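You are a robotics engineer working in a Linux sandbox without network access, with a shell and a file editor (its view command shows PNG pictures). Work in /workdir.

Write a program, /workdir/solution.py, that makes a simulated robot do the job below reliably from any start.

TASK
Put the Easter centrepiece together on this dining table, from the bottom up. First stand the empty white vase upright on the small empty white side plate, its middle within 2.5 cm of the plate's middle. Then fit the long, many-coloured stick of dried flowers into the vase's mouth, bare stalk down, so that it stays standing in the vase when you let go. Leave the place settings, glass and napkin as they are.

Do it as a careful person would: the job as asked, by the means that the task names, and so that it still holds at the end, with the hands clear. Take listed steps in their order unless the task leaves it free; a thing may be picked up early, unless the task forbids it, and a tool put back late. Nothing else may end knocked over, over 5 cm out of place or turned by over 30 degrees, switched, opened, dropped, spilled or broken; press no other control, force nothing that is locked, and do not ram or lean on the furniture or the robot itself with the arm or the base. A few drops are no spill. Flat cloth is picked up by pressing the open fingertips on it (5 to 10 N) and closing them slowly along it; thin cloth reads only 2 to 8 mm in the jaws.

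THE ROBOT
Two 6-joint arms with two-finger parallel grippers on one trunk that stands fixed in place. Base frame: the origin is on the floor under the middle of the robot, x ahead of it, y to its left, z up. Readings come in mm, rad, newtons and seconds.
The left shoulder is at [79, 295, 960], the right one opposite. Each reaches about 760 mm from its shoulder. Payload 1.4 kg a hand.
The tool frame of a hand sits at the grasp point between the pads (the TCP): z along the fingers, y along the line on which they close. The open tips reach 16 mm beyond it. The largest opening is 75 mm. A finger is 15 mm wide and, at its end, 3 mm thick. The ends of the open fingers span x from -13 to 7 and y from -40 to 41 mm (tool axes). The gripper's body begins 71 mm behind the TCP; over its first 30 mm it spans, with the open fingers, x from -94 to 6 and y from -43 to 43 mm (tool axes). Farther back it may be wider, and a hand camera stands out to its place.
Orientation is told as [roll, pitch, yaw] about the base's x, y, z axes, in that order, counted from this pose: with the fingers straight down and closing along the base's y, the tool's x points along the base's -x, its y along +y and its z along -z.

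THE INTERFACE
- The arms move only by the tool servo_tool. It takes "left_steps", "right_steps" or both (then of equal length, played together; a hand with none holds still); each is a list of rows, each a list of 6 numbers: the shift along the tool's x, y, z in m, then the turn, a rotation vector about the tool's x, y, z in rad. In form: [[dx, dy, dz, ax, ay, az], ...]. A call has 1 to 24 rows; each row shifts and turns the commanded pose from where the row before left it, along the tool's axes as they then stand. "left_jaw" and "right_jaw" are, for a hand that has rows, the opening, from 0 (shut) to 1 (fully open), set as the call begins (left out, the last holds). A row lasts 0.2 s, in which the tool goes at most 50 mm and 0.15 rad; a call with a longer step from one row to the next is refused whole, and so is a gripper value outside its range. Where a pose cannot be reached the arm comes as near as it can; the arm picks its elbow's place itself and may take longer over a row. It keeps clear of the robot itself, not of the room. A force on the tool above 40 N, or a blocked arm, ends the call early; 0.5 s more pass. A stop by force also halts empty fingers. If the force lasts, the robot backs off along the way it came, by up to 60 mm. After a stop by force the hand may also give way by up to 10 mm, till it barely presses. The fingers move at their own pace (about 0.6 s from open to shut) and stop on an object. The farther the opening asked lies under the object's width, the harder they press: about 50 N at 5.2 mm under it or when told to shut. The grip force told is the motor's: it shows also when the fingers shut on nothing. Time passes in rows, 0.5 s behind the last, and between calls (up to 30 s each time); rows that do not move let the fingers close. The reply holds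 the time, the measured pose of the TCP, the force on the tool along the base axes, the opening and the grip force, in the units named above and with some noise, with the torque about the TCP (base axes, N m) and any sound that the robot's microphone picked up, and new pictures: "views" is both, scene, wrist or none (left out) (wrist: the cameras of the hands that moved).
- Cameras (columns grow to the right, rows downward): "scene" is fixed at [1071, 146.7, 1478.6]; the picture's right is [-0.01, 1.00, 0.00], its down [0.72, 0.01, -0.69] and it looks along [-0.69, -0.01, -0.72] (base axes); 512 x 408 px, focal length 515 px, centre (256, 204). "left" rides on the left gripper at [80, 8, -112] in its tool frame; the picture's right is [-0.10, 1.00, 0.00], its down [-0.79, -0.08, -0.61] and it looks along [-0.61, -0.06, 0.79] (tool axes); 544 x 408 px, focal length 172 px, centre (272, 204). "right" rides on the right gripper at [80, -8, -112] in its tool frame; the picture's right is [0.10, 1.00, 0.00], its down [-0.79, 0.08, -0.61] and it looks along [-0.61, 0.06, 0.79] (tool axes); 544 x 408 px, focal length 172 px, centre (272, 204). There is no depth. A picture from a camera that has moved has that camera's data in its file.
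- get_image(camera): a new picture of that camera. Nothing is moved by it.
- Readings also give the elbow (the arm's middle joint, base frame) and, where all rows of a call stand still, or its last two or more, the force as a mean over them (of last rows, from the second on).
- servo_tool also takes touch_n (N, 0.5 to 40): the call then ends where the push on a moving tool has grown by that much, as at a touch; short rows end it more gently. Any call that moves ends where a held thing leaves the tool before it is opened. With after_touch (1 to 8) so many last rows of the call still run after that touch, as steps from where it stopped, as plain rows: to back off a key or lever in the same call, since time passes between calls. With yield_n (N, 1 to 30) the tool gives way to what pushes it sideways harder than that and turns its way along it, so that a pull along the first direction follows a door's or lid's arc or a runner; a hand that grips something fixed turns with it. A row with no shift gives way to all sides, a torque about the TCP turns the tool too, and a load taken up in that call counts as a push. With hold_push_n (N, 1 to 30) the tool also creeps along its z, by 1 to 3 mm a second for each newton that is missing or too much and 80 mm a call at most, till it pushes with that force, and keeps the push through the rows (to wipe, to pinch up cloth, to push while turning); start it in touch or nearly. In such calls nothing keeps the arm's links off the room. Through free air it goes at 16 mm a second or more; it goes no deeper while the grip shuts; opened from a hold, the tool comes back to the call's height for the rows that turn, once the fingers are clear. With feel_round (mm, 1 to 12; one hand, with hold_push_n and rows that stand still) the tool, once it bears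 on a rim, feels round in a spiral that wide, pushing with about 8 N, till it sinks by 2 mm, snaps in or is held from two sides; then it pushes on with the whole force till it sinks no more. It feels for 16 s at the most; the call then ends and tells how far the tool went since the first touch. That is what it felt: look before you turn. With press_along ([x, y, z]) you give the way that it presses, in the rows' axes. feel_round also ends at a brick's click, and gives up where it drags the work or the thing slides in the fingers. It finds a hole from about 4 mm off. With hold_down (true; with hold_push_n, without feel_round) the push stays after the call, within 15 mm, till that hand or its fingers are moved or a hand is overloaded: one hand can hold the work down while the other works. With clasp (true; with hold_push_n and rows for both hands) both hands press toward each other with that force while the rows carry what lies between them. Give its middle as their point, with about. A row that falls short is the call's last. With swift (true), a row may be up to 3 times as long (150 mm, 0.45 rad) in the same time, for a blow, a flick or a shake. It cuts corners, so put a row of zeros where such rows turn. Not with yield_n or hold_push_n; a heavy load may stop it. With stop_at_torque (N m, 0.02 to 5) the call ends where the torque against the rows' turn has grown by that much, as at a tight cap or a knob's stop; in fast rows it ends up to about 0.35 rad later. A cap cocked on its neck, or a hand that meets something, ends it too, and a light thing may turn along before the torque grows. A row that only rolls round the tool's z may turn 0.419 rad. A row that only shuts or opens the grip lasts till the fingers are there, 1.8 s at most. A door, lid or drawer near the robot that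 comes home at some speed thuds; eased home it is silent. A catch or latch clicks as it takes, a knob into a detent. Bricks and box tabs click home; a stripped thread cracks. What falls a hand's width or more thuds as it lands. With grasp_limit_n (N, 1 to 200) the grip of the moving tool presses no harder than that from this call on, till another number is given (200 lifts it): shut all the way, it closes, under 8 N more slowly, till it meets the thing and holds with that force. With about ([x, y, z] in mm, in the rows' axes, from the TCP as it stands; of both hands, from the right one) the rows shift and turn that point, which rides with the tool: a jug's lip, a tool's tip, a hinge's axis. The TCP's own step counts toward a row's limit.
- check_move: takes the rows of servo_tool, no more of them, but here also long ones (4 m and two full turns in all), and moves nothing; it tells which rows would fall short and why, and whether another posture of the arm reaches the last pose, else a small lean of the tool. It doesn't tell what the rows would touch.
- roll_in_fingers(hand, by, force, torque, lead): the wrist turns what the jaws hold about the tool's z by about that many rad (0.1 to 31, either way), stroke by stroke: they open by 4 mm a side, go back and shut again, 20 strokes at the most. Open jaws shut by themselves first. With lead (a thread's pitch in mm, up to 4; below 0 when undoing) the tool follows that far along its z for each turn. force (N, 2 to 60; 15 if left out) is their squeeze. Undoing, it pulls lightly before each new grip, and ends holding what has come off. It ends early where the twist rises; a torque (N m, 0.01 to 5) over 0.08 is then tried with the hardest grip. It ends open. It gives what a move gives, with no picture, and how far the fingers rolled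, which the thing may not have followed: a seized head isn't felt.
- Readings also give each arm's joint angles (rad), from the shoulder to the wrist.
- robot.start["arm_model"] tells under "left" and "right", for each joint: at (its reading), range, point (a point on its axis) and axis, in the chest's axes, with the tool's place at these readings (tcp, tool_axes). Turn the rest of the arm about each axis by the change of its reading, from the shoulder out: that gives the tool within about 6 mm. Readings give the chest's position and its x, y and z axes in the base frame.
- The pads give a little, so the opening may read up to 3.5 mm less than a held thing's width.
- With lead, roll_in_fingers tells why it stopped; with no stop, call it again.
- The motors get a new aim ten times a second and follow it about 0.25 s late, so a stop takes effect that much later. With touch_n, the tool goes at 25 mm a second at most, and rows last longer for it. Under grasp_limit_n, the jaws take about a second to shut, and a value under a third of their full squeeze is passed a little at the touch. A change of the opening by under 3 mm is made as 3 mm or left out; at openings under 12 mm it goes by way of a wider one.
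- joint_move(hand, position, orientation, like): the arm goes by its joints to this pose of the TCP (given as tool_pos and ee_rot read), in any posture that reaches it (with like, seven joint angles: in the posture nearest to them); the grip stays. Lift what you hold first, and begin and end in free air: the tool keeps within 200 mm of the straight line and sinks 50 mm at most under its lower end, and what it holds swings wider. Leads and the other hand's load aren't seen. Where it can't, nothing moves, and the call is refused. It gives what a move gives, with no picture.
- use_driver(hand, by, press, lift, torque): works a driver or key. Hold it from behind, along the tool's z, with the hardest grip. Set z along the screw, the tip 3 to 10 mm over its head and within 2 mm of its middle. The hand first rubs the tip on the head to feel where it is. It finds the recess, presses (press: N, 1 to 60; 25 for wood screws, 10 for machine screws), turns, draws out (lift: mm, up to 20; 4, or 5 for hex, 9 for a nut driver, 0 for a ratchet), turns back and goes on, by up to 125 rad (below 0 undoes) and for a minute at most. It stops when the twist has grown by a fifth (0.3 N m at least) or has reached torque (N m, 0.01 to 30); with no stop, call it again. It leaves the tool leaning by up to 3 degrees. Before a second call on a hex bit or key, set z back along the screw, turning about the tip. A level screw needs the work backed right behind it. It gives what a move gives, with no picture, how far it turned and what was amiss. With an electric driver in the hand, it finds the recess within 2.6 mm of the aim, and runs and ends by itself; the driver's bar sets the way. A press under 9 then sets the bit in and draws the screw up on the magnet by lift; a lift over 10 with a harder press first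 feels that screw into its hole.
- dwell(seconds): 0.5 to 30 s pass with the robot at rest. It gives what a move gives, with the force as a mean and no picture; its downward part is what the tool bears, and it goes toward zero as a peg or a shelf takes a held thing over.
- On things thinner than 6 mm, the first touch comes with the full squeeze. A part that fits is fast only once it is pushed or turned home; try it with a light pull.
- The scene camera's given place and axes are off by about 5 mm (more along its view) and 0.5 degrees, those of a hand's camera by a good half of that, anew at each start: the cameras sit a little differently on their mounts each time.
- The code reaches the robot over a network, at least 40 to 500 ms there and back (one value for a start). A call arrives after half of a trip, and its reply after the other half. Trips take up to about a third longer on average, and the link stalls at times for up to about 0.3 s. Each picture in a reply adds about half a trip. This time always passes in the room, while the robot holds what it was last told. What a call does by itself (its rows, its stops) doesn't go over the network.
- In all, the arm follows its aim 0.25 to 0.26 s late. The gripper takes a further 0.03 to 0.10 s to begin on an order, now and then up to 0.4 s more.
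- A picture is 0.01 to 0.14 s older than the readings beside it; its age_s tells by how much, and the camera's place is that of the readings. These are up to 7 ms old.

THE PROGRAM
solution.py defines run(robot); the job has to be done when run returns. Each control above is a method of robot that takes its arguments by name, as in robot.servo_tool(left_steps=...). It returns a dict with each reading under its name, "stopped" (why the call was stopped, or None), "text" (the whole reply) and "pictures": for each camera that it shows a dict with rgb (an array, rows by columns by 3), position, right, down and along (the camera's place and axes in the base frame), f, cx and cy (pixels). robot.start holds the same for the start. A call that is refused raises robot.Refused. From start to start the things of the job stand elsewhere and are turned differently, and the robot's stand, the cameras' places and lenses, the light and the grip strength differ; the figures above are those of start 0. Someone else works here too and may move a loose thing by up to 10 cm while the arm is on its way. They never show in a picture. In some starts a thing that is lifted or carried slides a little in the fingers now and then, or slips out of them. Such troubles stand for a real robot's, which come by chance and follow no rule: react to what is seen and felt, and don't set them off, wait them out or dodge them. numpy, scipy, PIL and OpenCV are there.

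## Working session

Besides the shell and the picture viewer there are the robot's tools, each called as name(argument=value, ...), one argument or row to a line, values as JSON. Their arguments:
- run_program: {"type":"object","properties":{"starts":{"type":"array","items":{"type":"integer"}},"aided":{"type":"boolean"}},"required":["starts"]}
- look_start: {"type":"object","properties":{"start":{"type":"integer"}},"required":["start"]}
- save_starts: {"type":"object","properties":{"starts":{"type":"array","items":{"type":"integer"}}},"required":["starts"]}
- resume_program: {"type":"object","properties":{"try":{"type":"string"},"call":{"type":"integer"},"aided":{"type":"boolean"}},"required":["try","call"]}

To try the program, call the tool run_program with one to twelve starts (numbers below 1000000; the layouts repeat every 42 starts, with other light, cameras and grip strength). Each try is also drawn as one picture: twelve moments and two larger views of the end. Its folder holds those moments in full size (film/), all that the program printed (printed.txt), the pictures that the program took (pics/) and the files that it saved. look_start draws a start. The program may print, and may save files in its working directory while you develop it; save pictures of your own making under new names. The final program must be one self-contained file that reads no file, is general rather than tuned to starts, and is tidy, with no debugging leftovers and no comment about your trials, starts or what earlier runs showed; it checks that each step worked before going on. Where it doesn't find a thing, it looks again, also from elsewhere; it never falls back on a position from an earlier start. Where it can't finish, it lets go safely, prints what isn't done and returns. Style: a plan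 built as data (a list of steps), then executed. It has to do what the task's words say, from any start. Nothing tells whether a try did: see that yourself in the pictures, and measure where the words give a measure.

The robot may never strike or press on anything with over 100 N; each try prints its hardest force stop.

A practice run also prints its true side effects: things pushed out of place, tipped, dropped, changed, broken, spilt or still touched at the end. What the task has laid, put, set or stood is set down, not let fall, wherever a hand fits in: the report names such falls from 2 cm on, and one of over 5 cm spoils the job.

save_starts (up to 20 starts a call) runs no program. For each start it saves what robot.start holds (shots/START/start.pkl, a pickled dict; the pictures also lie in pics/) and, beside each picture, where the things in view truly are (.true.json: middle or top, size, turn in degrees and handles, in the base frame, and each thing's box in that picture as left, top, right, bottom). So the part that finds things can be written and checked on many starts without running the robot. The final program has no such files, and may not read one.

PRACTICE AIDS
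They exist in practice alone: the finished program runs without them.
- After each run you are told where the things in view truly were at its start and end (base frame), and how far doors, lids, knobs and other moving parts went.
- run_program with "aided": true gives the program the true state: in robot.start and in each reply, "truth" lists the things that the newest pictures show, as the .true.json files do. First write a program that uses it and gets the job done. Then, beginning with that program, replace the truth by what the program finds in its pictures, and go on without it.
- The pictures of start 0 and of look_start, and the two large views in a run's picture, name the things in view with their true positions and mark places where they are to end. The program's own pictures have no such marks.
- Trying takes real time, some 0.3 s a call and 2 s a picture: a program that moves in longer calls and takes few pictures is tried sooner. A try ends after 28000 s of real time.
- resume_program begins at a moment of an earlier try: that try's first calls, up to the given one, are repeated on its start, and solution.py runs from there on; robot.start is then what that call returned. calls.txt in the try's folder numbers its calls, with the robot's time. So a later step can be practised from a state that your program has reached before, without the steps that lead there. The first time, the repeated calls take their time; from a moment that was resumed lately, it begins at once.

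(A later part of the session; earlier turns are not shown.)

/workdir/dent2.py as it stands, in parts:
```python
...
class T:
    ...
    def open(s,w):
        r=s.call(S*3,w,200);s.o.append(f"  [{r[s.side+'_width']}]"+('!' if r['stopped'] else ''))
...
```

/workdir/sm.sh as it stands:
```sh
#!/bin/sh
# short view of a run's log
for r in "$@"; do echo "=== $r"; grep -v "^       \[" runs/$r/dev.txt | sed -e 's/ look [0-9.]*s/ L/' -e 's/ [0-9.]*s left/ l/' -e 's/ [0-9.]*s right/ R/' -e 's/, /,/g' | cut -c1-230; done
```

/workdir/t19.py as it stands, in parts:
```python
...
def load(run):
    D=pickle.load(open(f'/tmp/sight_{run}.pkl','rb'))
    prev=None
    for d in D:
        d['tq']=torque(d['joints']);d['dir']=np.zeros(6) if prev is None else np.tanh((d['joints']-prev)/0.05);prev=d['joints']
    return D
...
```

run_program(
  starts=[121,122,123,124,125,126,127,128],
)

```text
start 121: the program ran to its end; ended at 196 s after 80 calls; force stops 0; side effects: none; picture: runs/097_start121/film.png
truly, at the start (base frame, mm): vase middle [675.0, 267.0, 820.0], turned -32.0 degrees; side plate middle [453.0, -28.0, 768.0], turned 135.0 degrees; dried flower palm middle [394.0, 47.0, 775.0], turned -135.0 degrees; tall glass middle [317.0, 111.0, 828.0], turned 135.0 degrees; boiled egg half middle [360.0, 344.0, 777.0], turned 39.0 degrees; soup plate middle [346.0, 357.0, 784.0], turned 126.0 degrees; glass charger plate middle [346.0, 361.0, 770.0], turned -154.0 degrees; folded daffodil napkin middle [338.0, 80.0, 837.0], turned -133.0 degrees; soup spoon middle [171.0, 258.0, 766.0], turned -42.0 degrees; sausage slice middle [351.0, 388.0, 773.0], turned 135.0 degrees; fork middle [455.0, 534.0, 766.0], turned -48.0 degrees
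truly, at the end (base frame, mm): vase middle [454.0, -32.0, 824.0], turned -63.0 degrees; side plate middle [453.0, -28.0, 768.0], turned 135.0 degrees; dried flower palm middle [488.0, 10.0, 928.0], turned 45.0 degrees; vase top [454.0, -32.0, 770.0], turned -63.0 degrees; boiled egg half middle [360.0, 344.0, 777.0], turned 39.0 degrees; soup plate middle [346.0, 357.0, 784.0], turned 126.0 degrees; glass charger plate middle [346.0, 361.0, 770.0], turned -154.0 degrees; sausage slice middle [351.0, 388.0, 773.0], turned 135.0 degrees; tall glass middle [317.0, 111.0, 828.0], turned 135.0 degrees; folded daffodil napkin middle [338.0, 80.0, 837.0], turned -133.0 degrees; fork middle [455.0, 534.0, 766.0], turned -48.0 degrees; soup spoon middle [171.0, 258.0, 766.0], turned -42.0 degrees; fork middle [647.0, -226.0, 766.0], turned 137.0 degrees; tall glass middle [753.0, 540.0, 828.0], turned 135.0 degrees; folded daffodil napkin middle [782.0, 520.0, 837.0], turned -140.0 degrees
Setback: stopped in row 4 (left hand): the held thing left the tool; the commanded pose is now the measured one

start 122: the program ran to its end; ended at 194 s after 77 calls; force stops 0; side effects: none; picture: runs/097_start122/film.png
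truly, at the start (base frame, mm): vase middle [646.0, 164.0, 820.0], turned -54.0 degrees; side plate middle [488.0, -64.0, 768.0], turned 135.0 degrees; dried flower palm middle [429.0, 12.0, 775.0], turned -135.0 degrees; folded daffodil napkin middle [374.0, 45.0, 837.0], turned -133.0 degrees; tall glass middle [352.0, 76.0, 828.0], turned 135.0 degrees; sausage slice middle [386.0, 353.0, 773.0], turned 135.0 degrees; soup plate middle [382.0, 322.0, 784.0], turned 126.0 degrees; glass charger plate middle [382.0, 325.0, 770.0], turned -154.0 degrees; boiled egg half middle [395.0, 309.0, 777.0], turned 39.0 degrees; fork middle [490.0, 498.0, 766.0], turned -48.0 degrees; soup spoon middle [206.0, 223.0, 766.0], turned -42.0 degrees
truly, at the end (base frame, mm): vase middle [488.0, -67.0, 824.0], turned -72.0 degrees; side plate middle [488.0, -64.0, 768.0], turned 135.0 degrees; dried flower palm middle [534.0, -41.0, 927.0], turned 27.0 degrees; boiled egg half middle [395.0, 309.0, 777.0], turned 39.0 degrees; soup plate middle [382.0, 322.0, 784.0], turned 126.0 degrees; glass charger plate middle [382.0, 325.0, 770.0], turned -154.0 degrees; sausage slice middle [386.0, 353.0, 773.0], turned 135.0 degrees; tall glass middle [352.0, 76.0, 828.0], turned 135.0 degrees; folded daffodil napkin middle [374.0, 45.0, 837.0], turned -133.0 degrees; fork middle [490.0, 498.0, 766.0], turned -48.0 degrees; fork middle [682.0, -262.0, 766.0], turned 137.0 degrees; soup spoon middle [206.0, 223.0, 766.0], turned -42.0 degrees; tall glass middle [789.0, 504.0, 828.0], turned 135.0 degrees; folded daffodil napkin middle [817.0, 485.0, 837.0], turned -140.0 degrees; sausage slice middle [794.0, -57.0, 773.0], turned 135.0 degrees

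start 123: the program ran to its end; ended at 285 s after 114 calls; force stops 0; side effects: easter palm broken; picture: runs/097_start123/film.png
truly, at the start (base frame, mm): vase middle [680.0, 203.0, 820.0], turned -39.0 degrees; side plate middle [523.0, -28.0, 768.0], turned 135.0 degrees; dried flower palm middle [464.0, 47.0, 775.0], turned -135.0 degrees; folded daffodil napkin middle [409.0, 80.0, 837.0], turned -133.0 degrees; tall glass middle [387.0, 111.0, 828.0], turned 135.0 degrees; sausage slice middle [422.0, 388.0, 773.0], turned 135.0 degrees; soup plate middle [417.0, 357.0, 784.0], turned 126.0 degrees; glass charger plate middle [417.0, 361.0, 770.0], turned -154.0 degrees; boiled egg half middle [430.0, 344.0, 777.0], turned 39.0 degrees; soup spoon middle [242.0, 258.0, 766.0], turned -42.0 degrees; fork middle [525.0, 534.0, 766.0], turned -48.0 degrees; fork middle [718.0, -226.0, 766.0], turned 137.0 degrees
truly, at the end (base frame, mm): vase middle [524.0, -28.0, 824.0], turned -62.0 degrees; side plate middle [523.0, -28.0, 768.0], turned 135.0 degrees; dried flower palm middle [577.0, -5.0, 922.0], turned 26.0 degrees; vase top [524.0, -28.0, 770.0], turned -62.0 degrees; boiled egg half middle [430.0, 344.0, 777.0], turned 39.0 degrees; soup plate middle [417.0, 357.0, 784.0], turned 126.0 degrees; glass charger plate middle [417.0, 361.0, 770.0], turned -154.0 degrees; sausage slice middle [422.0, 388.0, 773.0], turned 135.0 degrees; tall glass middle [387.0, 111.0, 828.0], turned 135.0 degrees; soup spoon middle [242.0, 258.0, 766.0], turned -42.0 degrees; folded daffodil napkin middle [409.0, 80.0, 837.0], turned -133.0 degrees; fork middle [525.0, 534.0, 766.0], turned -48.0 degrees; fork middle [718.0, -226.0,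 766.0], turned 137.0 degrees
Setback: the vase is no longer where it was
Setback: stopped in row 3 (left hand): the held thing left the tool; the commanded pose is now the measured one

start 124: the program ran to its end; ended at 380 s after 144 calls; force stops 0; side effects: none; picture: runs/097_start124/film.png
truly, at the start (base frame, mm): vase middle [716.0, 166.0, 820.0], turned 39.0 degrees; side plate middle [559.0, -64.0, 768.0], turned 135.0 degrees; dried flower palm middle [500.0, 12.0, 775.0], turned -135.0 degrees; tall glass middle [423.0, 76.0, 828.0], turned 135.0 degrees; folded daffodil napkin middle [444.0, 45.0, 837.0], turned -133.0 degrees; sausage slice middle [457.0, 353.0, 773.0], turned 135.0 degrees; soup plate middle [452.0, 322.0, 784.0], turned 126.0 degrees; glass charger plate middle [453.0, 325.0, 770.0], turned -154.0 degrees; boiled egg half middle [466.0, 309.0, 777.0], turned 39.0 degrees; soup spoon middle [277.0, 223.0, 766.0], turned -42.0 degrees; fork middle [561.0, 498.0, 766.0], turned -48.0 degrees
truly, at the end (base frame, mm): vase middle [560.0, -62.0, 824.0], turned 35.0 degrees; side plate middle [559.0, -64.0, 768.0], turned 135.0 degrees; dried flower palm middle [611.0, -47.0, 928.0], turned 16.0 degrees; vase top [560.0, -62.0, 770.0], turned 35.0 degrees; boiled egg half middle [466.0, 309.0, 777.0], turned 39.0 degrees; soup plate middle [452.0, 322.0, 784.0], turned 126.0 degrees; glass charger plate middle [453.0, 325.0, 770.0], turned -154.0 degrees; sausage slice middle [457.0, 353.0, 773.0], turned 135.0 degrees; tall glass middle [423.0, 76.0, 828.0], turned 135.0 degrees; folded daffodil napkin middle [444.0, 45.0, 837.0], turned -133.0 degrees; fork middle [561.0, 498.0, 766.0], turned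 -48.0 degrees; fork middle [753.0, -262.0, 766.0], turned 137.0 degrees; soup spoon middle [277.0, 223.0, 766.0], turned -42.0 degrees; tall glass middle [859.0, 504.0, 828.0], turned 135.0 degrees; folded daffodil napkin middle [888.0, 485.0, 837.0], turned -140.0 degrees
Setback: the stick cannot be stood in the vase
Setback: stopped in row 3 (left hand): the held thing left the tool; the commanded pose is now the measured one

start 125: the program ran to its end; ended at 220 s after 78 calls; force stops 0; side effects: none; picture: runs/097_start125/film.png
truly, at the start (base frame, mm): vase middle [716.0, 181.0, 820.0], turned -70.0 degrees; side plate middle [559.0, -64.0, 768.0], turned 135.0 degrees; dried flower palm middle [500.0, 12.0, 775.0], turned -135.0 degrees; soup spoon middle [277.0, 223.0, 766.0], turned -42.0 degrees; tall glass middle [423.0, 76.0, 828.0], turned 135.0 degrees; soup plate middle [452.0, 322.0, 784.0], turned 126.0 degrees; boiled egg half middle [466.0, 309.0, 777.0], turned 39.0 degrees; glass charger plate middle [453.0, 325.0, 770.0], turned -154.0 degrees; folded daffodil napkin middle [444.0, 45.0, 837.0], turned -133.0 degrees; sausage slice middle [457.0, 353.0, 773.0], turned 135.0 degrees; fork middle [561.0, 498.0, 766.0], turned -48.0 degrees
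truly, at the end (base frame, mm): vase middle [561.0, -67.0, 824.0], turned -74.0 degrees; side plate middle [559.0, -64.0, 768.0], turned 135.0 degrees; dried flower palm middle [593.0, -28.0, 930.0], turned 48.0 degrees; vase top [561.0, -67.0, 770.0], turned -74.0 degrees; boiled egg half middle [466.0, 309.0, 777.0], turned 39.0 degrees; soup plate middle [452.0, 322.0, 784.0], turned 126.0 degrees; glass charger plate middle [453.0, 325.0, 770.0], turned -154.0 degrees; sausage slice middle [457.0, 353.0, 773.0], turned 135.0 degrees; tall glass middle [423.0, 76.0, 828.0], turned 135.0 degrees; folded daffodil napkin middle [444.0, 45.0, 837.0], turned -133.0 degrees; fork middle [561.0, 498.0, 766.0], turned -48.0 degrees; fork middle [753.0, -262.0, 766.0], turned 137.0 degrees; soup spoon middle [277.0, 223.0, 766.0], turned -42.0 degrees; tall glass middle [859.0, 504.0, 828.0], turned 135.0 degrees; folded daffodil napkin middle [888.0, 485.0, 837.0], turned -140.0 degrees

start 126: the program ran to its end; ended at 228 s after 84 calls; force stops 0; side effects: none; picture: runs/097_start126/film.png
truly, at the start (base frame, mm): vase middle [671.0, 272.0, 820.0], turned 140.0 degrees; side plate middle [453.0, -28.0, 768.0], turned 135.0 degrees; dried flower palm middle [394.0, 47.0, 775.0], turned -135.0 degrees; tall glass middle [317.0, 111.0, 828.0], turned 135.0 degrees; folded daffodil napkin middle [338.0, 80.0, 837.0], turned -133.0 degrees; boiled egg half middle [360.0, 344.0, 777.0], turned 39.0 degrees; soup plate middle [346.0, 357.0, 784.0], turned 126.0 degrees; soup spoon middle [171.0, 258.0, 766.0], turned -42.0 degrees; glass charger plate middle [346.0, 361.0, 770.0], turned -154.0 degrees; sausage slice middle [351.0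, 388.0, 773.0], turned 135.0 degrees; fork middle [455.0, 534.0, 766.0], turned -48.0 degrees; fork middle [647.0, -226.0, 766.0], turned 137.0 degrees
truly, at the end (base frame, mm): vase middle [453.0, -32.0, 824.0], turned 111.0 degrees; side plate middle [453.0, -28.0, 768.0], turned 135.0 degrees; dried flower palm middle [491.0, 2.0, 928.0], turned 44.0 degrees; vase top [453.0, -32.0, 770.0], turned 111.0 degrees; boiled egg half middle [360.0, 344.0, 777.0], turned 39.0 degrees; soup plate middle [346.0, 357.0, 784.0], turned 126.0 degrees; glass charger plate middle [346.0, 361.0, 770.0], turned -154.0 degrees; sausage slice middle [351.0, 388.0, 773.0], turned 135.0 degrees; tall glass middle [317.0, 111.0, 828.0], turned 135.0 degrees; folded daffodil napkin middle [338.0, 80.0, 837.0], turned -133.0 degrees; fork middle [455.0, 534.0, 766.0], turned -48.0 degrees; soup spoon middle [171.0, 258.0, 766.0], turned -42.0 degrees; fork middle [647.0, -226.0, 766.0], turned 137.0 degrees; tall glass middle [753.0, 540.0, 828.0], turned 135.0 degrees; folded daffodil napkin middle [782.0, 520.0, 837.0], turned -140.0 degrees
Setback: stopped in row 4 (left hand): the held thing left the tool; the commanded pose is now the measured one

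start 127: the program ran to its end; ended at 200 s after 85 calls; force stops 0; side effects: none; picture: runs/097_start127/film.png
truly, at the start (base frame, mm): vase middle [643.0, 187.0, 820.0], turned 124.0 degrees; side plate middle [488.0, -64.0, 768.0], turned 135.0 degrees; dried flower palm middle [429.0, 12.0, 775.0], turned -135.0 degrees; folded daffodil napkin middle [374.0, 45.0, 837.0], turned -133.0 degrees; tall glass middle [352.0, 76.0, 828.0], turned 135.0 degrees; sausage slice middle [386.0, 353.0, 773.0], turned 135.0 degrees; soup plate middle [382.0, 322.0, 784.0], turned 126.0 degrees; glass charger plate middle [382.0, 325.0, 770.0], turned -154.0 degrees; boiled egg half middle [395.0, 309.0, 777.0], turned 39.0 degrees; fork middle [490.0, 498.0, 766.0], turned -48.0 degrees; soup spoon middle [206.0, 223.0, 766.0], turned -42.0 degrees
truly, at the end (base frame, mm): vase middle [491.0, -65.0, 824.0], turned 107.0 degrees; side plate middle [488.0, -64.0, 768.0], turned 135.0 degrees; dried flower palm middle [526.0, -24.0, 928.0], turned 46.0 degrees; vase top [491.0, -65.0, 770.0], turned 107.0 degrees; boiled egg half middle [395.0, 309.0, 777.0], turned 39.0 degrees; soup plate middle [382.0, 322.0, 784.0], turned 126.0 degrees; glass charger plate middle [382.0, 325.0, 770.0], turned -154.0 degrees; sausage slice middle [386.0, 353.0, 773.0], turned 135.0 degrees; tall glass middle [352.0, 76.0, 828.0], turned 135.0 degrees; soup spoon middle [206.0, 223.0, 766.0], turned -42.0 degrees; folded daffodil napkin middle [374.0, 45.0, 837.0], turned -133.0 degrees; fork middle [490.0, 498.0, 766.0], turned -48.0 degrees; fork middle [682.0, -262.0, 766.0], turned 137.0 degrees
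Setback: stopped in row 3 (left hand): the held thing left the tool; the commanded pose is now the measured one

start 128: the program ran to its end; ended at 335 s after 132 calls; force stops 0; side effects: none; picture: runs/097_start128/film.png
truly, at the start (base frame, mm): vase middle [691.0, 288.0, 820.0], turned 146.0 degrees; side plate middle [488.0, 7.0, 768.0], turned 135.0 degrees; dried flower palm middle [429.0, 82.0, 775.0], turned -135.0 degrees; boiled egg half middle [395.0, 380.0, 777.0], turned 39.0 degrees; soup plate middle [382.0, 393.0, 784.0], turned 126.0 degrees; glass charger plate middle [382.0, 396.0, 770.0], turned -154.0 degrees; sausage slice middle [386.0, 424.0, 773.0], turned 135.0 degrees; folded daffodil napkin middle [374.0, 115.0, 837.0], turned -133.0 degrees; tall glass middle [352.0, 146.0, 828.0], turned 135.0 degrees; soup spoon middle [206.0, 294.0, 766.0], turned -42.0 degrees; fork middle [490.0, 569.0, 766.0], turned -48.0 degrees
truly, at the end (base frame, mm): vase middle [487.0, 4.0, 824.0], turned 122.0 degrees; side plate middle [488.0, 7.0, 768.0], turned 135.0 degrees; dried flower palm middle [516.0, 44.0, 930.0], turned 61.0 degrees; vase top [487.0, 4.0, 770.0], turned 122.0 degrees; boiled egg half middle [395.0, 380.0, 777.0], turned 39.0 degrees; soup plate middle [382.0, 393.0, 784.0], turned 126.0 degrees; glass charger plate middle [382.0, 396.0, 770.0], turned -154.0 degrees; sausage slice middle [386.0, 424.0, 773.0], turned 135.0 degrees; tall glass middle [352.0, 146.0, 828.0], turned 135.0 degrees; soup spoon middle [206.0, 294.0, 766.0], turned -42.0 degrees; folded daffodil napkin middle [374.0, 115.0, 837.0], turned -133.0 degrees; fork middle [490.0, 569.0, 766.0], turned -48.0 degrees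; fork middle [682.0, -191.0, 766.0], turned 137.0 degrees
Setback: the stick has slipped out of the fingers
Setback: the stick has slipped out of the fingers
```

```bash
cd /workdir && cp solution.py good_v6.py && rm -rf src_v6 && cp -r src src_v6 && cp dev.py solution.py; cat gl.py
```

```text
import pickle,sys
for run in sys.argv[1:]:
    o=[];on=None
    for n,k,r in pickle.load(open(f'runs/{run}/log.pkl','rb')):
        for s in('left','right'):
            if s+'_steps' in k and k.get('grasp_limit_n',200)<50: on=s;o.append(f"\n  #{n} lim{k['grasp_limit_n']} {s[0]}:")
            if on==s and k.get(s+'_jaw',0)>0.55: on=None
        if on: o.append(f"{r[on+'_width']}/{r[on+'_finger_force']}"+('!' if r['stopped'] else ''))
    print(run,*o)
```

run_program(
  starts=[121,123,124,126,127,128],
  aided=true,
)

```text
start 121: the program ran to its end; ended at 330 s after 136 calls; force stops 0; side effects: easter palm broken; picture: runs/098_start121/film.png
truly, at the start (base frame, mm): vase middle [675.0, 267.0, 820.0], turned -32.0 degrees; side plate middle [453.0, -28.0, 768.0], turned 135.0 degrees; dried flower palm middle [394.0, 47.0, 775.0], turned -135.0 degrees; tall glass middle [317.0, 111.0, 828.0], turned 135.0 degrees; boiled egg half middle [360.0, 344.0, 777.0], turned 39.0 degrees; soup plate middle [346.0, 357.0, 784.0], turned 126.0 degrees; glass charger plate middle [346.0, 361.0, 770.0], turned -154.0 degrees; folded daffodil napkin middle [338.0, 80.0, 837.0], turned -133.0 degrees; soup spoon middle [171.0, 258.0, 766.0], turned -42.0 degrees; sausage slice middle [351.0, 388.0, 773.0], turned 135.0 degrees; fork middle [455.0, 534.0, 766.0], turned -48.0 degrees
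truly, at the end (base frame, mm): vase middle [455.0, -31.0, 824.0], turned -57.0 degrees; side plate middle [453.0, -28.0, 768.0], turned 135.0 degrees; dried flower palm middle [496.0, 7.0, 925.0], turned 39.0 degrees; vase top [455.0, -31.0, 770.0], turned -57.0 degrees; boiled egg half middle [360.0, 344.0, 777.0], turned 39.0 degrees; soup plate middle [346.0, 357.0, 784.0], turned 126.0 degrees; glass charger plate middle [346.0, 361.0, 770.0], turned -154.0 degrees; sausage slice middle [351.0, 388.0, 773.0], turned 135.0 degrees; tall glass middle [317.0, 111.0, 828.0], turned 135.0 degrees; folded daffodil napkin middle [338.0, 80.0, 837.0], turned -133.0 degrees; fork middle [455.0, 534.0, 766.0], turned -48.0 degrees; soup spoon middle [171.0, 258.0, 766.0], turned -42.0 degrees; fork middle [647.0, -226.0, 766.0], turned 137.0 degrees; tall glass middle [753.0, 540.0, 828.0], turned 135.0 degrees; folded daffodil napkin middle [782.0, 520.0, 837.0], turned -140.0 degrees
Setback: stopped in row 9 (left hand): the held thing left the tool; the commanded pose is now the measured one
Setback: stopped in row 9 (left hand): the held thing left the tool; the commanded pose is now the measured one
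Setback: stopped in row 4 (left hand): the held thing left the tool; the commanded pose is now the measured one

start 123: the program ran to its end; ended at 300 s after 122 calls; force stops 0; side effects: easter palm broken; picture: runs/098_start123/film.png
truly, at the start (base frame, mm): vase middle [680.0, 203.0, 820.0], turned -39.0 degrees; side plate middle [523.0, -28.0, 768.0], turned 135.0 degrees; dried flower palm middle [464.0, 47.0, 775.0], turned -135.0 degrees; folded daffodil napkin middle [409.0, 80.0, 837.0], turned -133.0 degrees; tall glass middle [387.0, 111.0, 828.0], turned 135.0 degrees; sausage slice middle [422.0, 388.0, 773.0], turned 135.0 degrees; soup plate middle [417.0, 357.0, 784.0], turned 126.0 degrees; glass charger plate middle [417.0, 361.0, 770.0], turned -154.0 degrees; boiled egg half middle [430.0, 344.0, 777.0], turned 39.0 degrees; soup spoon middle [242.0, 258.0, 766.0], turned -42.0 degrees; fork middle [525.0, 534.0, 766.0], turned -48.0 degrees; fork middle [718.0, -226.0, 766.0], turned 137.0 degrees
truly, at the end (base frame, mm): vase middle [519.0, -39.0, 824.0], turned -69.0 degrees; side plate middle [516.0, -41.0, 768.0], turned 135.0 degrees; dried flower palm middle [557.0, -2.0, 927.0], turned 41.0 degrees; boiled egg half middle [430.0, 344.0, 777.0], turned 39.0 degrees; soup plate middle [417.0, 357.0, 784.0], turned 126.0 degrees; glass charger plate middle [417.0, 361.0, 770.0], turned -154.0 degrees; sausage slice middle [422.0, 388.0, 773.0], turned 135.0 degrees; tall glass middle [387.0, 111.0, 828.0], turned 135.0 degrees; soup spoon middle [242.0, 258.0, 766.0], turned -42.0 degrees; folded daffodil napkin middle [409.0, 80.0, 837.0], turned -133.0 degrees; fork middle [525.0, 534.0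, 766.0], turned -48.0 degrees; fork middle [718.0, -226.0, 766.0], turned 137.0 degrees
Setback: stopped in row 19 (left hand): the held thing left the tool; the commanded pose is now the measured one
Setback: stopped in row 7 (right hand): the held thing left the tool; the commanded pose is now the measured one

start 124: the program ran to its end; ended at 227 s after 79 calls; force stops 0; side effects: none; picture: runs/098_start124/film.png
truly, at the start (base frame, mm): vase middle [716.0, 166.0, 820.0], turned 39.0 degrees; side plate middle [559.0, -64.0, 768.0], turned 135.0 degrees; dried flower palm middle [500.0, 12.0, 775.0], turned -135.0 degrees; tall glass middle [423.0, 76.0, 828.0], turned 135.0 degrees; folded daffodil napkin middle [444.0, 45.0, 837.0], turned -133.0 degrees; sausage slice middle [457.0, 353.0, 773.0], turned 135.0 degrees; soup plate middle [452.0, 322.0, 784.0], turned 126.0 degrees; glass charger plate middle [453.0, 325.0, 770.0], turned -154.0 degrees; boiled egg half middle [466.0, 309.0, 777.0], turned 39.0 degrees; soup spoon middle [277.0, 223.0, 766.0], turned -42.0 degrees; fork middle [561.0, 498.0, 766.0], turned -48.0 degrees
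truly, at the end (base frame, mm): vase middle [558.0, -67.0, 824.0], turned 35.0 degrees; side plate middle [558.0, -64.0, 768.0], turned 136.0 degrees; dried flower palm middle [601.0, -35.0, 926.0], turned 37.0 degrees; vase top [558.0, -67.0, 770.0], turned 35.0 degrees; boiled egg half middle [466.0, 309.0, 777.0], turned 39.0 degrees; soup plate middle [452.0, 322.0, 784.0], turned 126.0 degrees; glass charger plate middle [453.0, 325.0, 770.0], turned -154.0 degrees; sausage slice middle [457.0, 353.0, 773.0], turned 135.0 degrees; tall glass middle [423.0, 76.0, 828.0], turned 135.0 degrees; folded daffodil napkin middle [444.0, 45.0, 837.0], turned -133.0 degrees; fork middle [561.0, 498.0, 766.0], turned -48.0 degrees; soup spoon middle [277.0, 223.0, 766.0], turned -42.0 degrees; fork middle [753.0, -262.0, 766.0], turned 137.0 degrees; tall glass middle [859.0, 504.0, 828.0], turned 135.0 degrees; folded daffodil napkin middle [888.0, 485.0, 837.0], turned -140.0 degrees

start 126: the program ran to its end; ended at 224 s after 82 calls; force stops 0; side effects: none; picture: runs/098_start126/film.png
truly, at the start (base frame, mm): vase middle [671.0, 272.0, 820.0], turned 140.0 degrees; side plate middle [453.0, -28.0, 768.0], turned 135.0 degrees; dried flower palm middle [394.0, 47.0, 775.0], turned -135.0 degrees; tall glass middle [317.0, 111.0, 828.0], turned 135.0 degrees; folded daffodil napkin middle [338.0, 80.0, 837.0], turned -133.0 degrees; boiled egg half middle [360.0, 344.0, 777.0], turned 39.0 degrees; soup plate middle [346.0, 357.0, 784.0], turned 126.0 degrees; soup spoon middle [171.0, 258.0, 766.0], turned -42.0 degrees; glass charger plate middle [346.0, 361.0, 770.0], turned -154.0 degrees; sausage slice middle [351.0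, 388.0, 773.0], turned 135.0 degrees; fork middle [455.0, 534.0, 766.0], turned -48.0 degrees; fork middle [647.0, -226.0, 766.0], turned 137.0 degrees
truly, at the end (base frame, mm): vase middle [454.0, -32.0, 824.0], turned 119.0 degrees; side plate middle [453.0, -28.0, 768.0], turned 135.0 degrees; dried flower palm middle [492.0, 5.0, 927.0], turned 41.0 degrees; vase top [454.0, -32.0, 770.0], turned 119.0 degrees; boiled egg half middle [360.0, 344.0, 777.0], turned 39.0 degrees; soup plate middle [346.0, 357.0, 784.0], turned 126.0 degrees; glass charger plate middle [346.0, 361.0, 770.0], turned -154.0 degrees; sausage slice middle [351.0, 388.0, 773.0], turned 135.0 degrees; tall glass middle [317.0, 111.0, 828.0], turned 135.0 degrees; folded daffodil napkin middle [338.0, 80.0, 837.0], turned -133.0 degrees; fork middle [455.0, 534.0, 766.0], turned -48.0 degrees; soup spoon middle [171.0, 258.0, 766.0], turned -42.0 degrees; fork middle [647.0, -226.0, 766.0], turned 137.0 degrees; tall glass middle [753.0, 540.0, 828.0], turned 135.0 degrees; folded daffodil napkin middle [782.0, 520.0, 837.0], turned -140.0 degrees
Setback: stopped in row 4 (left hand): the held thing left the tool; the commanded pose is now the measured one

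start 127: the program ran to its end; ended at 196 s after 79 calls; force stops 0; side effects: none; picture: runs/098_start127/film.png
truly, at the start (base frame, mm): vase middle [643.0, 187.0, 820.0], turned 124.0 degrees; side plate middle [488.0, -64.0, 768.0], turned 135.0 degrees; dried flower palm middle [429.0, 12.0, 775.0], turned -135.0 degrees; folded daffodil napkin middle [374.0, 45.0, 837.0], turned -133.0 degrees; tall glass middle [352.0, 76.0, 828.0], turned 135.0 degrees; sausage slice middle [386.0, 353.0, 773.0], turned 135.0 degrees; soup plate middle [382.0, 322.0, 784.0], turned 126.0 degrees; glass charger plate middle [382.0, 325.0, 770.0], turned -154.0 degrees; boiled egg half middle [395.0, 309.0, 777.0], turned 39.0 degrees; fork middle [490.0, 498.0, 766.0], turned -48.0 degrees; soup spoon middle [206.0, 223.0, 766.0], turned -42.0 degrees
truly, at the end (base frame, mm): vase middle [489.0, -67.0, 824.0], turned 105.0 degrees; side plate middle [488.0, -64.0, 768.0], turned 135.0 degrees; dried flower palm middle [518.0, -21.0, 925.0], turned 59.0 degrees; vase top [489.0, -67.0, 770.0], turned 105.0 degrees; boiled egg half middle [395.0, 309.0, 777.0], turned 39.0 degrees; soup plate middle [382.0, 322.0, 784.0], turned 126.0 degrees; glass charger plate middle [382.0, 325.0, 770.0], turned -154.0 degrees; sausage slice middle [386.0, 353.0, 773.0], turned 135.0 degrees; tall glass middle [352.0, 76.0, 828.0], turned 135.0 degrees; folded daffodil napkin middle [374.0, 45.0, 837.0], turned -133.0 degrees; soup spoon middle [206.0, 223.0, 766.0], turned -42.0 degrees; fork middle [490.0, 498.0, 766.0], turned -48.0 degrees; fork middle [682.0, -262.0, 766.0], turned 137.0 degrees

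start 128: the program ran to its end; ended at 453 s after 172 calls; force stops 0; side effects: none; picture: runs/098_start128/film.png
truly, at the start (base frame, mm): vase middle [691.0, 288.0, 820.0], turned 146.0 degrees; side plate middle [488.0, 7.0, 768.0], turned 135.0 degrees; dried flower palm middle [429.0, 82.0, 775.0], turned -135.0 degrees; boiled egg half middle [395.0, 380.0, 777.0], turned 39.0 degrees; soup plate middle [382.0, 393.0, 784.0], turned 126.0 degrees; glass charger plate middle [382.0, 396.0, 770.0], turned -154.0 degrees; sausage slice middle [386.0, 424.0, 773.0], turned 135.0 degrees; folded daffodil napkin middle [374.0, 115.0, 837.0], turned -133.0 degrees; tall glass middle [352.0, 146.0, 828.0], turned 135.0 degrees; soup spoon middle [206.0, 294.0, 766.0], turned -42.0 degrees; fork middle [490.0, 569.0, 766.0], turned -48.0 degrees
truly, at the end (base frame, mm): vase middle [489.0, 3.0, 824.0], turned 122.0 degrees; side plate middle [488.0, 7.0, 768.0], turned 135.0 degrees; dried flower palm middle [518.0, 45.0, 928.0], turned 58.0 degrees; vase top [489.0, 3.0, 770.0], turned 122.0 degrees; boiled egg half middle [395.0, 380.0, 777.0], turned 39.0 degrees; soup plate middle [382.0, 393.0, 784.0], turned 126.0 degrees; glass charger plate middle [382.0, 396.0, 770.0], turned -154.0 degrees; sausage slice middle [386.0, 424.0, 773.0], turned 135.0 degrees; tall glass middle [352.0, 146.0, 828.0], turned 135.0 degrees; soup spoon middle [206.0, 294.0, 766.0], turned -42.0 degrees; folded daffodil napkin middle [374.0, 115.0, 837.0], turned -133.0 degrees; fork middle [490.0, 569.0, 766.0], turned -48.0 degrees; fork middle [682.0, -191.0, 766.0], turned 137.0 degrees
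Setback: the stick has slipped out of the fingers
Setback: the stick is no longer where it was
Setback: the stick has slipped out of the fingers
Setback: the stick has slipped out of the fingers
```

```bash
cd /workdir && python3 gl.py 098_start121 098_start123 098_start124 098_start126 098_start127 098_start128; for r in 121 123 126 128; do ./sm.sh 098_start$r | grep -E "===|SETBACK|HELD|close_on|hold \[" | cut -c1-150; done
```

```text
098_start121 
  #114 lim1.7 l: 23.8/3.9 23.8/4.4 23.8/3.6 23.8/4.0 23.8/4.0 23.8/3.1 23.8/3.5 23.8/3.6 23.8/4.1 23.8/3.7 23.8/3.7 23.8/3.7 23.8/3.6 23.8/3.3 23.8/3.7 23.8/3.4
098_start123 
  #101 lim1.7 l: 24.4/1.4 24.4/1.4 24.4/1.7 24.4/1.6 24.4/1.7 24.4/1.7 24.4/1.6 24.4/1.1 24.4/1.6 24.4/1.3 24.4/1.6 24.4/1.3 24.4/1.2 24.4/0.8 24.3/1.4
098_start124 
  #57 lim1.7 l: 25.4/2.1 25.6/2.4 27.9/6.1 26.2/2.2 26.0/1.4 26.0/1.8 26.0/1.8 26.2/1.7 26.2/1.5 26.0/1.5 26.0/1.9 26.0/2.2 26.0/2.3 26.0/1.8 26.0/1.8
098_start126 
  #59 lim1.7 l: 29.2/1.7 29.2/1.8 29.2/1.6 29.2/1.5 29.2/1.6 29.2/1.4 29.2/1.4 29.2/1.3 29.2/1.8 29.2/1.9 29.2/1.6 29.2/1.3 29.2/2.4 29.2/1.8 29.2/1.6 29.2/1.7
098_start127 
  #56 lim1.7 l: 29.2/1.9 29.2/1.6 29.2/1.6 29.2/1.6 29.2/1.6 29.2/1.8 29.2/1.2 29.2/1.7 29.2/1.5 29.2/1.2 29.2/1.4 29.2/1.0 29.2/1.7 29.2/1.7 29.2/1.3 29.2/1.4
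098_start128 
  #56 lim1.7 l: 29.1/1.5 29.1/1.7 29.1/1.6 29.1/1.4 29.1/1.9 29.1/1.3 29.1/1.4 29.1/1.2 29.1/0.1 29.1/0.0 29.1/0.1 29.1/0.0 29.1/0.1 29.1/0.0 
  #93 lim1.7 l: 32.2/0.9 32.2/1.2 32.2/0.8 32.2/1.5 32.2/0.7 32.2/1.0 32.2/1.0 32.2/1.0 31.9/0.1 31.9/0.1 31.9/0.0 31.9/0.0 31.9/0.0 31.9/0.1 
  #122 lim1.7 l: 30.4/1.8 30.4/1.7 30.4/1.7 30.1/0.1 30.1/0.1 30.1/0.0 30.1/0.1 30.1/0.0 30.1/0.1 30.1/0.2 
  #149 lim1.7 l: 25.7/2.6 25.7/2.4 25.7/2.0 25.7/1.9 25.7/2.5 25.7/2.6 25.7/2.6 25.7/2.4 25.7/2.4 25.7/2.4 25.7/2.4 25.7/2.0 25.7/2.0 25.7/2.2 25.7/1.8 25.7/2.2
=== 098_start121
       hold [71,45,66] [-0.67,0.0,-0.74] tilt 42
#12 t=38 close_on l tcp [679,222,858] miss [1,4,2] q [-0.15,0.97,1.03,0.41,0.08,0.06] w 9.4 g 57.0 F [-5.6,1.6,0.8]
   SETBACK stopped in row 9 (left hand): the held thing left the tool; the commanded pose is now the measured one
       hold [71,45,66] [-0.67,0.0,-0.74] tilt 42
#32 t=79 close_on l tcp [677,215,859] miss [3,4,3] q [-0.16,0.95,1.05,0.4,0.07,0.07] w 9.5 g 56.8 F [-2.6,-0.2,1.2]
       HELD [0.55 0.49 0.54] [ 0.03  0.   -0.01] [-2.  0.  6. -1.  2. -5.] depth 21 w 9.4 tilt 3 [657,260,838] err [-3,-1,-2] 3 [777.0,903.0]
   SETBACK stopped in row 9 (left hand): the held thing left the tool; the commanded pose is now the measured one
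       hold [71,45,66] [-0.67,0.0,-0.74] tilt 42
#54 t=128 close_on l tcp [621,141,856] miss [0,2,0] q [-0.3,0.78,1.37,0.25,0.07,0.05] w 8.2 g 56.6 F [-2.6,-0.3,2.8]
       HELD [0.56 0.51 0.51] [ 0.02 -0.07 -0.03] [-3. -1.  4. -1.  0. -4.] depth 23 w 7.1 tilt 3 [612,185,845] err [-3,-4,0] 3 [782.0,909.0]
       HELD [0.55 0.5  0.52] [ 0.01  0.01 -0.01] [-1.  1.  1.  2. -2. -0.] depth 23 w 7.1 tilt 1 [454,-36,858] err [-1,-4,0] 1 [797.0,918.0]
   SETBACK stopped in row 4 (left hand): the held thing left the tool; the commanded pose is now the measured one
       hold [205,0,4] [-1.0,0.0,-0.0] tilt 0
#115 t=281 close_on l tcp [503,167,778] miss [-1,1,0] q [-0.37,0.82,1.5,0.81,0.0,-1.98] w 23.8 g 4.4 F [-2.9,1.3,2.2]
       HELD [0.54 0.25 0.41] [ 0. -0. -0.] [-0. -0.  1. -0.  2.  2.] s 205 w 23.8 tilt 90 [536,204,877] err [-6,-3,-1] 2 [861.0,895.0]
       HELD [0.28 0.15 0.33] [-0.   -0.    0.01] [-1.  0.  2. -3.  1. -1.] s 204 w 23.8 tilt 12 [475,-11,1096] err [0,-6,5] 82 [911.0,1270.0]
       HELD [0.21 0.19 0.35] [ 0. -0.  0.] [-2. -0.  2. -2. -0. -2.] s 203 w 23.8 tilt 18 [481,-8,1001] err [0,-4,4] 78 [820.0,1175.0]
=== 098_start123
       hold [71,45,66] [-0.67,0.0,-0.74] tilt 42
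#14 t=41 close_on l tcp [678,159,857] miss [0,3,1] q [-0.24,1.09,0.79,0.53,0.05,0.05] w 9.6 g 58.5 F [-4.6,1.0,1.2]
       HELD [0.74 0.51 0.59] [ 0.03 -0.02 -0.01] [-4. -0.  3. -0.  1. -3.] depth 24 w 9.6 tilt 2 [667,204,842] err [-1,-1,0] 2 [781.0,904.0]
   SETBACK stopped in row 19 (left hand): the held thing left the tool; the commanded pose is now the measured one
       hold [76,45,62] [-0.71,0.0,-0.71] tilt 44
#38 t=94 close_on R tcp [606,45,854] miss [-1,1,-3] q [0.55,1.11,0.76,0.49,0.06,0.05] w 12.1 g 59.2 F [1.3,0.1,-0.6]
   SETBACK stopped in row 7 (right hand): the held thing left the tool; the commanded pose is now the measured one
       hold [76,45,62] [-0.71,0.0,-0.71] tilt 45
#58 t=141 close_on R tcp [603,40,859] miss [0,2,2] q [0.54,1.07,0.83,0.45,0.05,0.05] w 10.7 g 59.3 F [-7.3,-5.8,0.6]
       HELD [0.63 0.56 0.55] [ 0.02  0.01 -0.01] [-2.  0.  4. -3.  1. -2.] depth 21 w 10.7 tilt 2 [558,63,845] err [-1,-1,0] 2 [782.0,907.0]
       HELD [0.61 0.61 0.29] [ 0.01 -0.05 -0.  ] [-1. -0. -0. -2.  2. -1.] depth 22 w 9.8 tilt 3 [522,-35,860] err [-1,-1,-1] 4 [797.0,925.0]
       hold [205,0,7] [-1.0,0.0,-0.0] tilt 10
#102 t=252 close_on l tcp [575,158,780] miss [0,0,-3] q [-0.33,1.0,1.15,0.83,-0.06,-1.95] w 24.4 g 1.4 F [-2.6,0.8,1.5]
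       HELD [0.5  0.23 0.48] [ 0.   -0.05  0.  ] [-2. -0.  1.  1. -4.  0.] s 203 w 24.4 tilt 87 [617,201,872] err [-1,-10,-5] 0 [860.0,893.0]
       HELD [0.23 0.28 0.41] [-0.    0.07 -0.01] [ 1. -0.  0. -5.  6. -1.] s 204 w 24.4 tilt 15 [532,-16,1086] err [1,3,5] 79 [902.0,1260.0]
       HELD [0.26 0.22 0.4 ] [-0.    0.01 -0.  ] [ 0. -0.  1. -2. -2. -2.] s 205 w 24.4 tilt 18 [542,-18,993] err [0,2,1] 79 [814.0,1170.0]
=== 098_start126
       hold [71,45,66] [-0.67,0.0,-0.74] tilt 42
#12 t=41 close_on l tcp [677,228,856] miss [1,1,0] q [-0.14,1.0,0.98,0.43,0.05,0.06] w 11.6 g 49.2 F [-1.6,1.0,-0.1]
       HELD [0.58 0.5  0.53] [ 0.01  0.02 -0.  ] [-4.  0.  2. -1. -0. -3.] depth 25 w 11.6 tilt 4 [653,273,842] err [-1,1,-1] 3 [778.0,907.0]
       HELD [0.63 0.45 0.49] [-0.    0.    0.01] [ 0. -0.  1. -0. -1.  0.] depth 24 w 11.6 tilt 1 [450,-28,860] err [-3,1,1] 1 [798.0,921.0]
   SETBACK stopped in row 4 (left hand): the held thing left the tool; the commanded pose is now the measured one
       hold [205,0,4] [-1.0,0.0,-0.0] tilt 0
#60 t=167 close_on l tcp [507,174,777] miss [-1,1,-2] q [-0.37,0.88,1.42,0.84,0.01,-1.99] w 29.2 g 1.8 F [-1.0,-0.6,1.7]
       HELD [0.59 0.29 0.42] [-0.  0.  0.] [-1.  0. -3. -1. -0.  1.] s 204 w 29.2 tilt 90 [535,202,879] err [-4,2,-1] 1 [863.0,896.0]
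       HELD [0.33 0.11 0.36] [ 0.   -0.04 -0.  ] [-1. -0. -1. -3.  2. -1.] s 202 w 29.2 tilt 10 [470,-5,1098] err [-3,4,4] 83 [914.0,1274.0]
       HELD [0.38 0.17 0.37] [0.   0.01 0.  ] [ 0. -0.  3. -1. -1. -0.] s 203 w 29.2 tilt 18 [476,-5,1001] err [-2,4,2] 77 [822.0,1177.0]
=== 098_start128
       hold [80,45,58] [-0.74,0.0,-0.67] tilt 48
#12 t=40 close_on l tcp [688,239,860] miss [2,2,2] q [-0.08,1.05,0.91,0.35,-0.14,-0.15] w 9.0 g 57.9 F [-5.3,0.9,1.0]
       HELD [0.57 0.54 0.54] [ 0.06 -0.14 -0.01] [-3. -0.  7.  0. -4. -1.] depth 19 w 6.8 tilt 7 [685,276,840] err [-1,-6,0] 7 [774.0,907.0]
       HELD [0.56 0.49 0.5 ] [-0.   -0.   -0.01] [-0.  0. -0. -3. -3.  4.] depth 20 w 6.8 tilt 1 [483,-2,862] err [1,-5,0] 0 [801.0,922.0]
       hold [-193,0,80] [0.94,0.0,-0.34] tilt 23
#57 t=158 close_on l tcp [581,222,782] miss [-1,0,-2] q [-0.14,1.02,1.11,0.67,0.18,0.93] w 29.1 g 1.7 F [-4.7,-0.7,1.8]
       HELD [0.7  0.2  0.56] [-0.   -0.02 -0.  ] [-3. -1.  2. -1.  4.  0.] s 212 w 29.1 tilt 91 [584,228,876] err [-2,-2,-4] 0 [864.0,896.0]
   SETBACK the stick has slipped out of the fingers
   SETBACK the stick is no longer where it was
       hold [-193,0,80] [0.94,0.0,-0.34] tilt 22
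#94 t=260 close_on l tcp [577,197,782] miss [1,1,-3] q [-0.2,1.09,0.97,0.74,0.2,0.99] w 32.2 g 1.2 F [5.0,-0.6,2.4]
       HELD [0.22 0.15 0.37] [ 0.   -0.04 -0.  ] [-1. -1.  2.  9. -1. -0.] s 210 w 32.2 tilt 92 [606,211,880] err [-7,-11,-1] 119 [854.0,908.0]
   SETBACK the stick has slipped out of the fingers
       hold [-193,0,82] [0.94,0.0,-0.34] tilt 28
#123 t=334 close_on l tcp [622,171,783] miss [0,0,-3] q [-0.19,1.16,0.87,0.63,0.11,1.01] w 30.4 g 1.7 F [-0.1,0.3,0.4]
   SETBACK the stick has slipped out of the fingers
       hold [-193,0,82] [0.94,0.0,-0.34] tilt 28
#150 t=393 close_on l tcp [621,168,787] miss [4,-1,0] q [-0.19,1.13,0.91,0.61,0.1,1.02] w 25.7 g 2.4 F [-1.5,0.6,2.2]
       HELD [0.25 0.21 0.52] [ 0.   -0.12  0.  ] [ 1. -1.  5. -1.  3.  4.] s 210 w 25.7 tilt 96 [621,191,878] err [-7,-11,0] 45 [837.0,920.0]
       HELD [0.74 0.18 0.55] [ 0.   -0.02 -0.  ] [-1. -0.  8. -1.  0.  0.] s 213 w 25.7 tilt 13 [510,28,1090] err [-1,0,-3] 78 [914.0,1272.0]
       HELD [0.68 0.28 0.55] [-0. -0. -0.] [-1.  0. -1. -2. -5.  3.] s 213 w 25.7 tilt 19 [506,22,1004] err [0,-2,-2] 73 [831.0,1182.0]
```

```bash
cd /workdir && cat > dl.py <<'E'
import pickle,sys,numpy as np
for run in sys.argv[1:]:
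    print('==',run);on=None
    for n,k,r in pickle.load(open(f'runs/{run}/log.pkl','rb')):
        for s in('left','right'):
            if s+'_jaw' in k: on=s if abs(k[s+'_jaw']*75-float(__import__('os').environ.get('OP',19)))<0.01 else None if on==s else on
        if on and r[on+'_tool_pos'][2]<905 and len(k.get(on+'_steps',[]))>0 and 'views' not in k: print(' ',n,len(k[on+'_steps']),np.round(r[on+'_tool_pos']),r[on+'_width'],r[on+'_finger_force'],r[on+'_contact_force'],'STOP' if r['stopped'] else '')
E
python3 dl.py 098_start121 098_start123 098_start126 098_start127 098_start124; ./sm.sh 098_start123 | grep " L plate" | cut -c1-150 | awk 'NR%2==0'
```

```text
== 098_start121
  73 20 [437.  88. 902.] 18.5 0.0 [-10.5, 2.9, -1.9] 
  75 4 [432.  81. 847.] 18.5 0.1 [1.5, -0.2, 2.6] 
  77 2 [432.  80. 838.] 18.5 0.1 [-3.5, 1.6, 2.0] 
  78 5 [431.  77. 807.] 18.7 0.1 [2.0, 1.0, 3.1] 
  79 2 [430.  77. 805.] 18.7 0.9 [-0.7, 1.0, 4.4] 
  80 24 [544. 195. 808.] 18.7 1.1 [-4.2, 0.4, 1.3] 
  81 4 [564. 215. 808.] 18.9 1.2 [-4.6, 0.2, 2.5] 
  82 3 [570. 218. 810.] 18.5 0.2 [-6.3, 0.9, -0.3] 
  83 4 [565. 215. 848.] 18.5 0.1 [0.2, 0.7, -2.1] 
  84 4 [558. 209. 903.] 18.5 0.1 [-0.2, 1.7, -2.0] 
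  88 20 [517. 169. 904.] 19.4 0.1 [-4.1, 1.0, -0.3] 
  90 4 [521. 169. 851.] 19.4 0.1 [-0.8, -0.2, 1.8] 
  92 2 [522. 170. 841.] 19.4 0.0 [0.7, 0.9, 1.9] 
  93 5 [525. 171. 809.] 19.4 0.0 [-8.8, 2.4, 1.3] 
  94 2 [519. 174. 799.] 23.6 0.2 [0.9, -1.1, 1.6] 
  95 5 [534. 193. 799.] 19.2 7.5 [-11.2, 1.8, 1.6] 
  96 2 [543. 194. 805.] 19.2 7.7 [-8.7, 1.0, -0.9] 
  97 4 [541. 192. 843.] 19.0 7.0 [-0.3, 0.2, -0.2] STOP
  98 2 [539. 191. 844.] 19.0 6.5 [5.3, -1.0, -1.8] 
  99 3 [537. 189. 881.] 19.0 6.2 [-1.1, 0.8, -2.5] 
== 098_start123
  77 20 [499. 104. 898.] 18.9 0.1 [-10.8, 2.2, -0.7] 
  79 5 [496.  94. 842.] 18.9 0.0 [5.3, 0.0, -0.2] 
  81 3 [494.  92. 832.] 18.9 0.1 [-1.2, 1.0, 1.7] 
  82 5 [496.  84. 806.] 19.0 0.2 [-0.4, 1.0, 4.7] 
  83 2 [496.  85. 802.] 19.0 0.8 [1.7, -0.5, 3.7] 
  84 24 [585. 184. 805.] 19.1 0.2 [-1.6, -0.6, 2.4] 
  85 9 [623. 224. 804.] 19.1 0.2 [7.1, -2.5, 3.0] 
  86 3 [628. 226. 806.] 19.1 0.8 [0.0, -1.6, 0.6] 
  87 3 [620. 224. 842.] 19.1 0.0 [2.5, -0.6, -2.1] 
  88 4 [608. 217. 892.] 19.1 0.0 [1.6, -0.2, -2.5] 
== 098_start126
  32 20 [440.  90. 898.] 18.8 0.1 [-12.3, 4.3, -1.6] 
  34 4 [434.  86. 845.] 18.8 0.1 [3.6, 0.1, 2.2] 
  36 2 [432.  85. 838.] 18.8 0.1 [0.0, 0.3, 2.4] 
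  37 5 [429.  81. 806.] 19.0 0.1 [-0.8, 0.2, 3.1] 
  38 2 [430.  82. 804.] 19.2 1.0 [3.1, -0.4, 4.3] 
  39 24 [542. 198. 801.] 19.6 3.0 [-7.1, -0.3, 4.1] 
  40 4 [565. 218. 801.] 19.6 2.8 [-9.8, 1.3, 2.5] 
  41 3 [569. 219. 803.] 19.6 3.4 [-11.3, 1.8, 0.1] 
  42 4 [563. 218. 842.] 18.8 0.0 [0.0, 0.0, -0.5] STOP
  43 1 [562. 218. 843.] 18.8 0.1 [-1.9, 0.5, -1.7] 
  44 3 [557. 213. 880.] 18.8 0.0 [-1.4, 1.0, -2.5] 
== 098_start127
  33 20 [462.  66. 901.] 18.8 0.0 [-7.3, 2.9, -1.7] 
  35 4 [461.  53. 846.] 18.8 0.1 [2.1, -0.3, 1.7] 
  37 2 [462.  51. 840.] 18.8 0.1 [-1.9, 1.2, 1.4] 
  38 5 [463.  46. 806.] 18.8 0.1 [-1.7, 1.4, 3.0] 
  39 2 [463.  47. 803.] 18.8 0.2 [3.4, -0.7, 3.6] 
  40 24 [573. 165. 803.] 18.8 0.1 [-13.5, 1.9, 2.3] 
  41 4 [597. 187. 805.] 18.8 0.8 [6.5, -2.1, 3.0] 
  42 3 [605. 190. 809.] 18.8 0.1 [9.1, -3.1, 1.0] 
  43 4 [594. 191. 846.] 18.8 0.1 [-0.9, 0.9, -2.1] 
  44 4 [590. 190. 901.] 18.8 0.0 [1.7, -0.4, -1.8] 
== 098_start124
  33 20 [516.  65. 896.] 18.9 0.0 [-12.5, 3.4, -1.3] 
  35 4 [516.  52. 844.] 18.9 0.1 [0.7, -0.1, 1.9] 
  37 2 [516.  50. 834.] 18.9 0.0 [-1.3, 0.4, 1.9] 
  38 5 [517.  45. 802.] 18.9 0.0 [-3.3, 1.2, 1.9] 
  39 3 [517.  46. 799.] 18.9 0.1 [-10.1, 4.3, 4.9] 
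  40 24 [619. 148. 798.] 18.9 0.3 [1.4, -0.6, 2.4] 
  41 10 [670. 201. 798.] 18.9 0.2 [-14.7, 1.2, 3.1] 
  42 4 [679. 203. 800.] 18.9 0.0 [-6.4, 0.4, 0.5] 
  43 4 [665. 204. 839.] 18.9 0.0 [-2.2, 0.1, -1.3] 
  44 5 [653. 201. 892.] 18.9 0.0 [-7.0, 1.7, -3.9] 
#4 t=14 L plate 0.85 [522,-30,768] err [-1,-2,0] | stick 0.67 [463,44,776] err [-1,-3,0] | vase 0.91 [678,201,820] err [-2,-2,0] 
#8 t=30 L plate 0.93 [521,-29,768] err [-2,-1,0] | stick 0.75 [463,45,776] err [-1,-2,0] | vase 0.76 [678,202,820] err [-2,-1,0] 
#26 t=62 L plate 0.85 [521,-32,768] err [-1,-1,0] | stick 0.63 [463,45,776] err [-1,-2,0] | vase 0.69 [573,74,820] err [-1,-1,0] 
#50 t=117 L plate 0.75 [518,-36,768] err [-1,-1,0] | stick 0.58 [463,45,776] err [-1,-2,0] | vase 0.70 [569,68,820] err [-1,-2,0] 
#74 t=170 L plate 0.64 [515,-39,768] err [-1,2,0] | stick 0.48 [461,47,776] err [-1,-2,0] | vase 0.70 [518,-41,824] err [-1,-2,0] tilt 0/0 
#78 t=188 L plate 0.56 [514,-42,768] err [-2,-1,0] | stick 0.67 [461,47,776] err [-1,-2,0] | vase 0.66 [516,-41,825] err [-3,-2,1] tilt 1/0 
#89 t=213 L plate 0.69 [515,-41,768] err [-1,0,0] | stick 0.76 [595,178,776] err [1,-3,0] | vase 0.71 [516,-40,824] err [-3,-1,0] tilt 0/0 
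#93 t=233 L plate 0.69 [515,-42,768] err [-1,-1,0] | stick 0.76 [594,177,776] err [0,-4,0] | vase 0.68 [519,-40,825] err [0,-1,1] tilt 1/0 
#108 t=259 L plate 0.71 [516,-40,768] err [0,1,0] | vase 0.71 [516,-41,824] err [-3,-2,0] tilt 0/0 
#114 t=280 L plate 0.71 [516,-40,768] err [0,1,0] | vase 0.67 [517,-39,824] err [-2,0,0] tilt 0/0 
#122 t=300 L plate 0.70 [515,-40,768] err [-1,1,0] | stick 0.56 [559,-1,926] err [2,1,-1] | vase 0.65 [519,-39,825] err [0,0,1] tilt 1/0 
```

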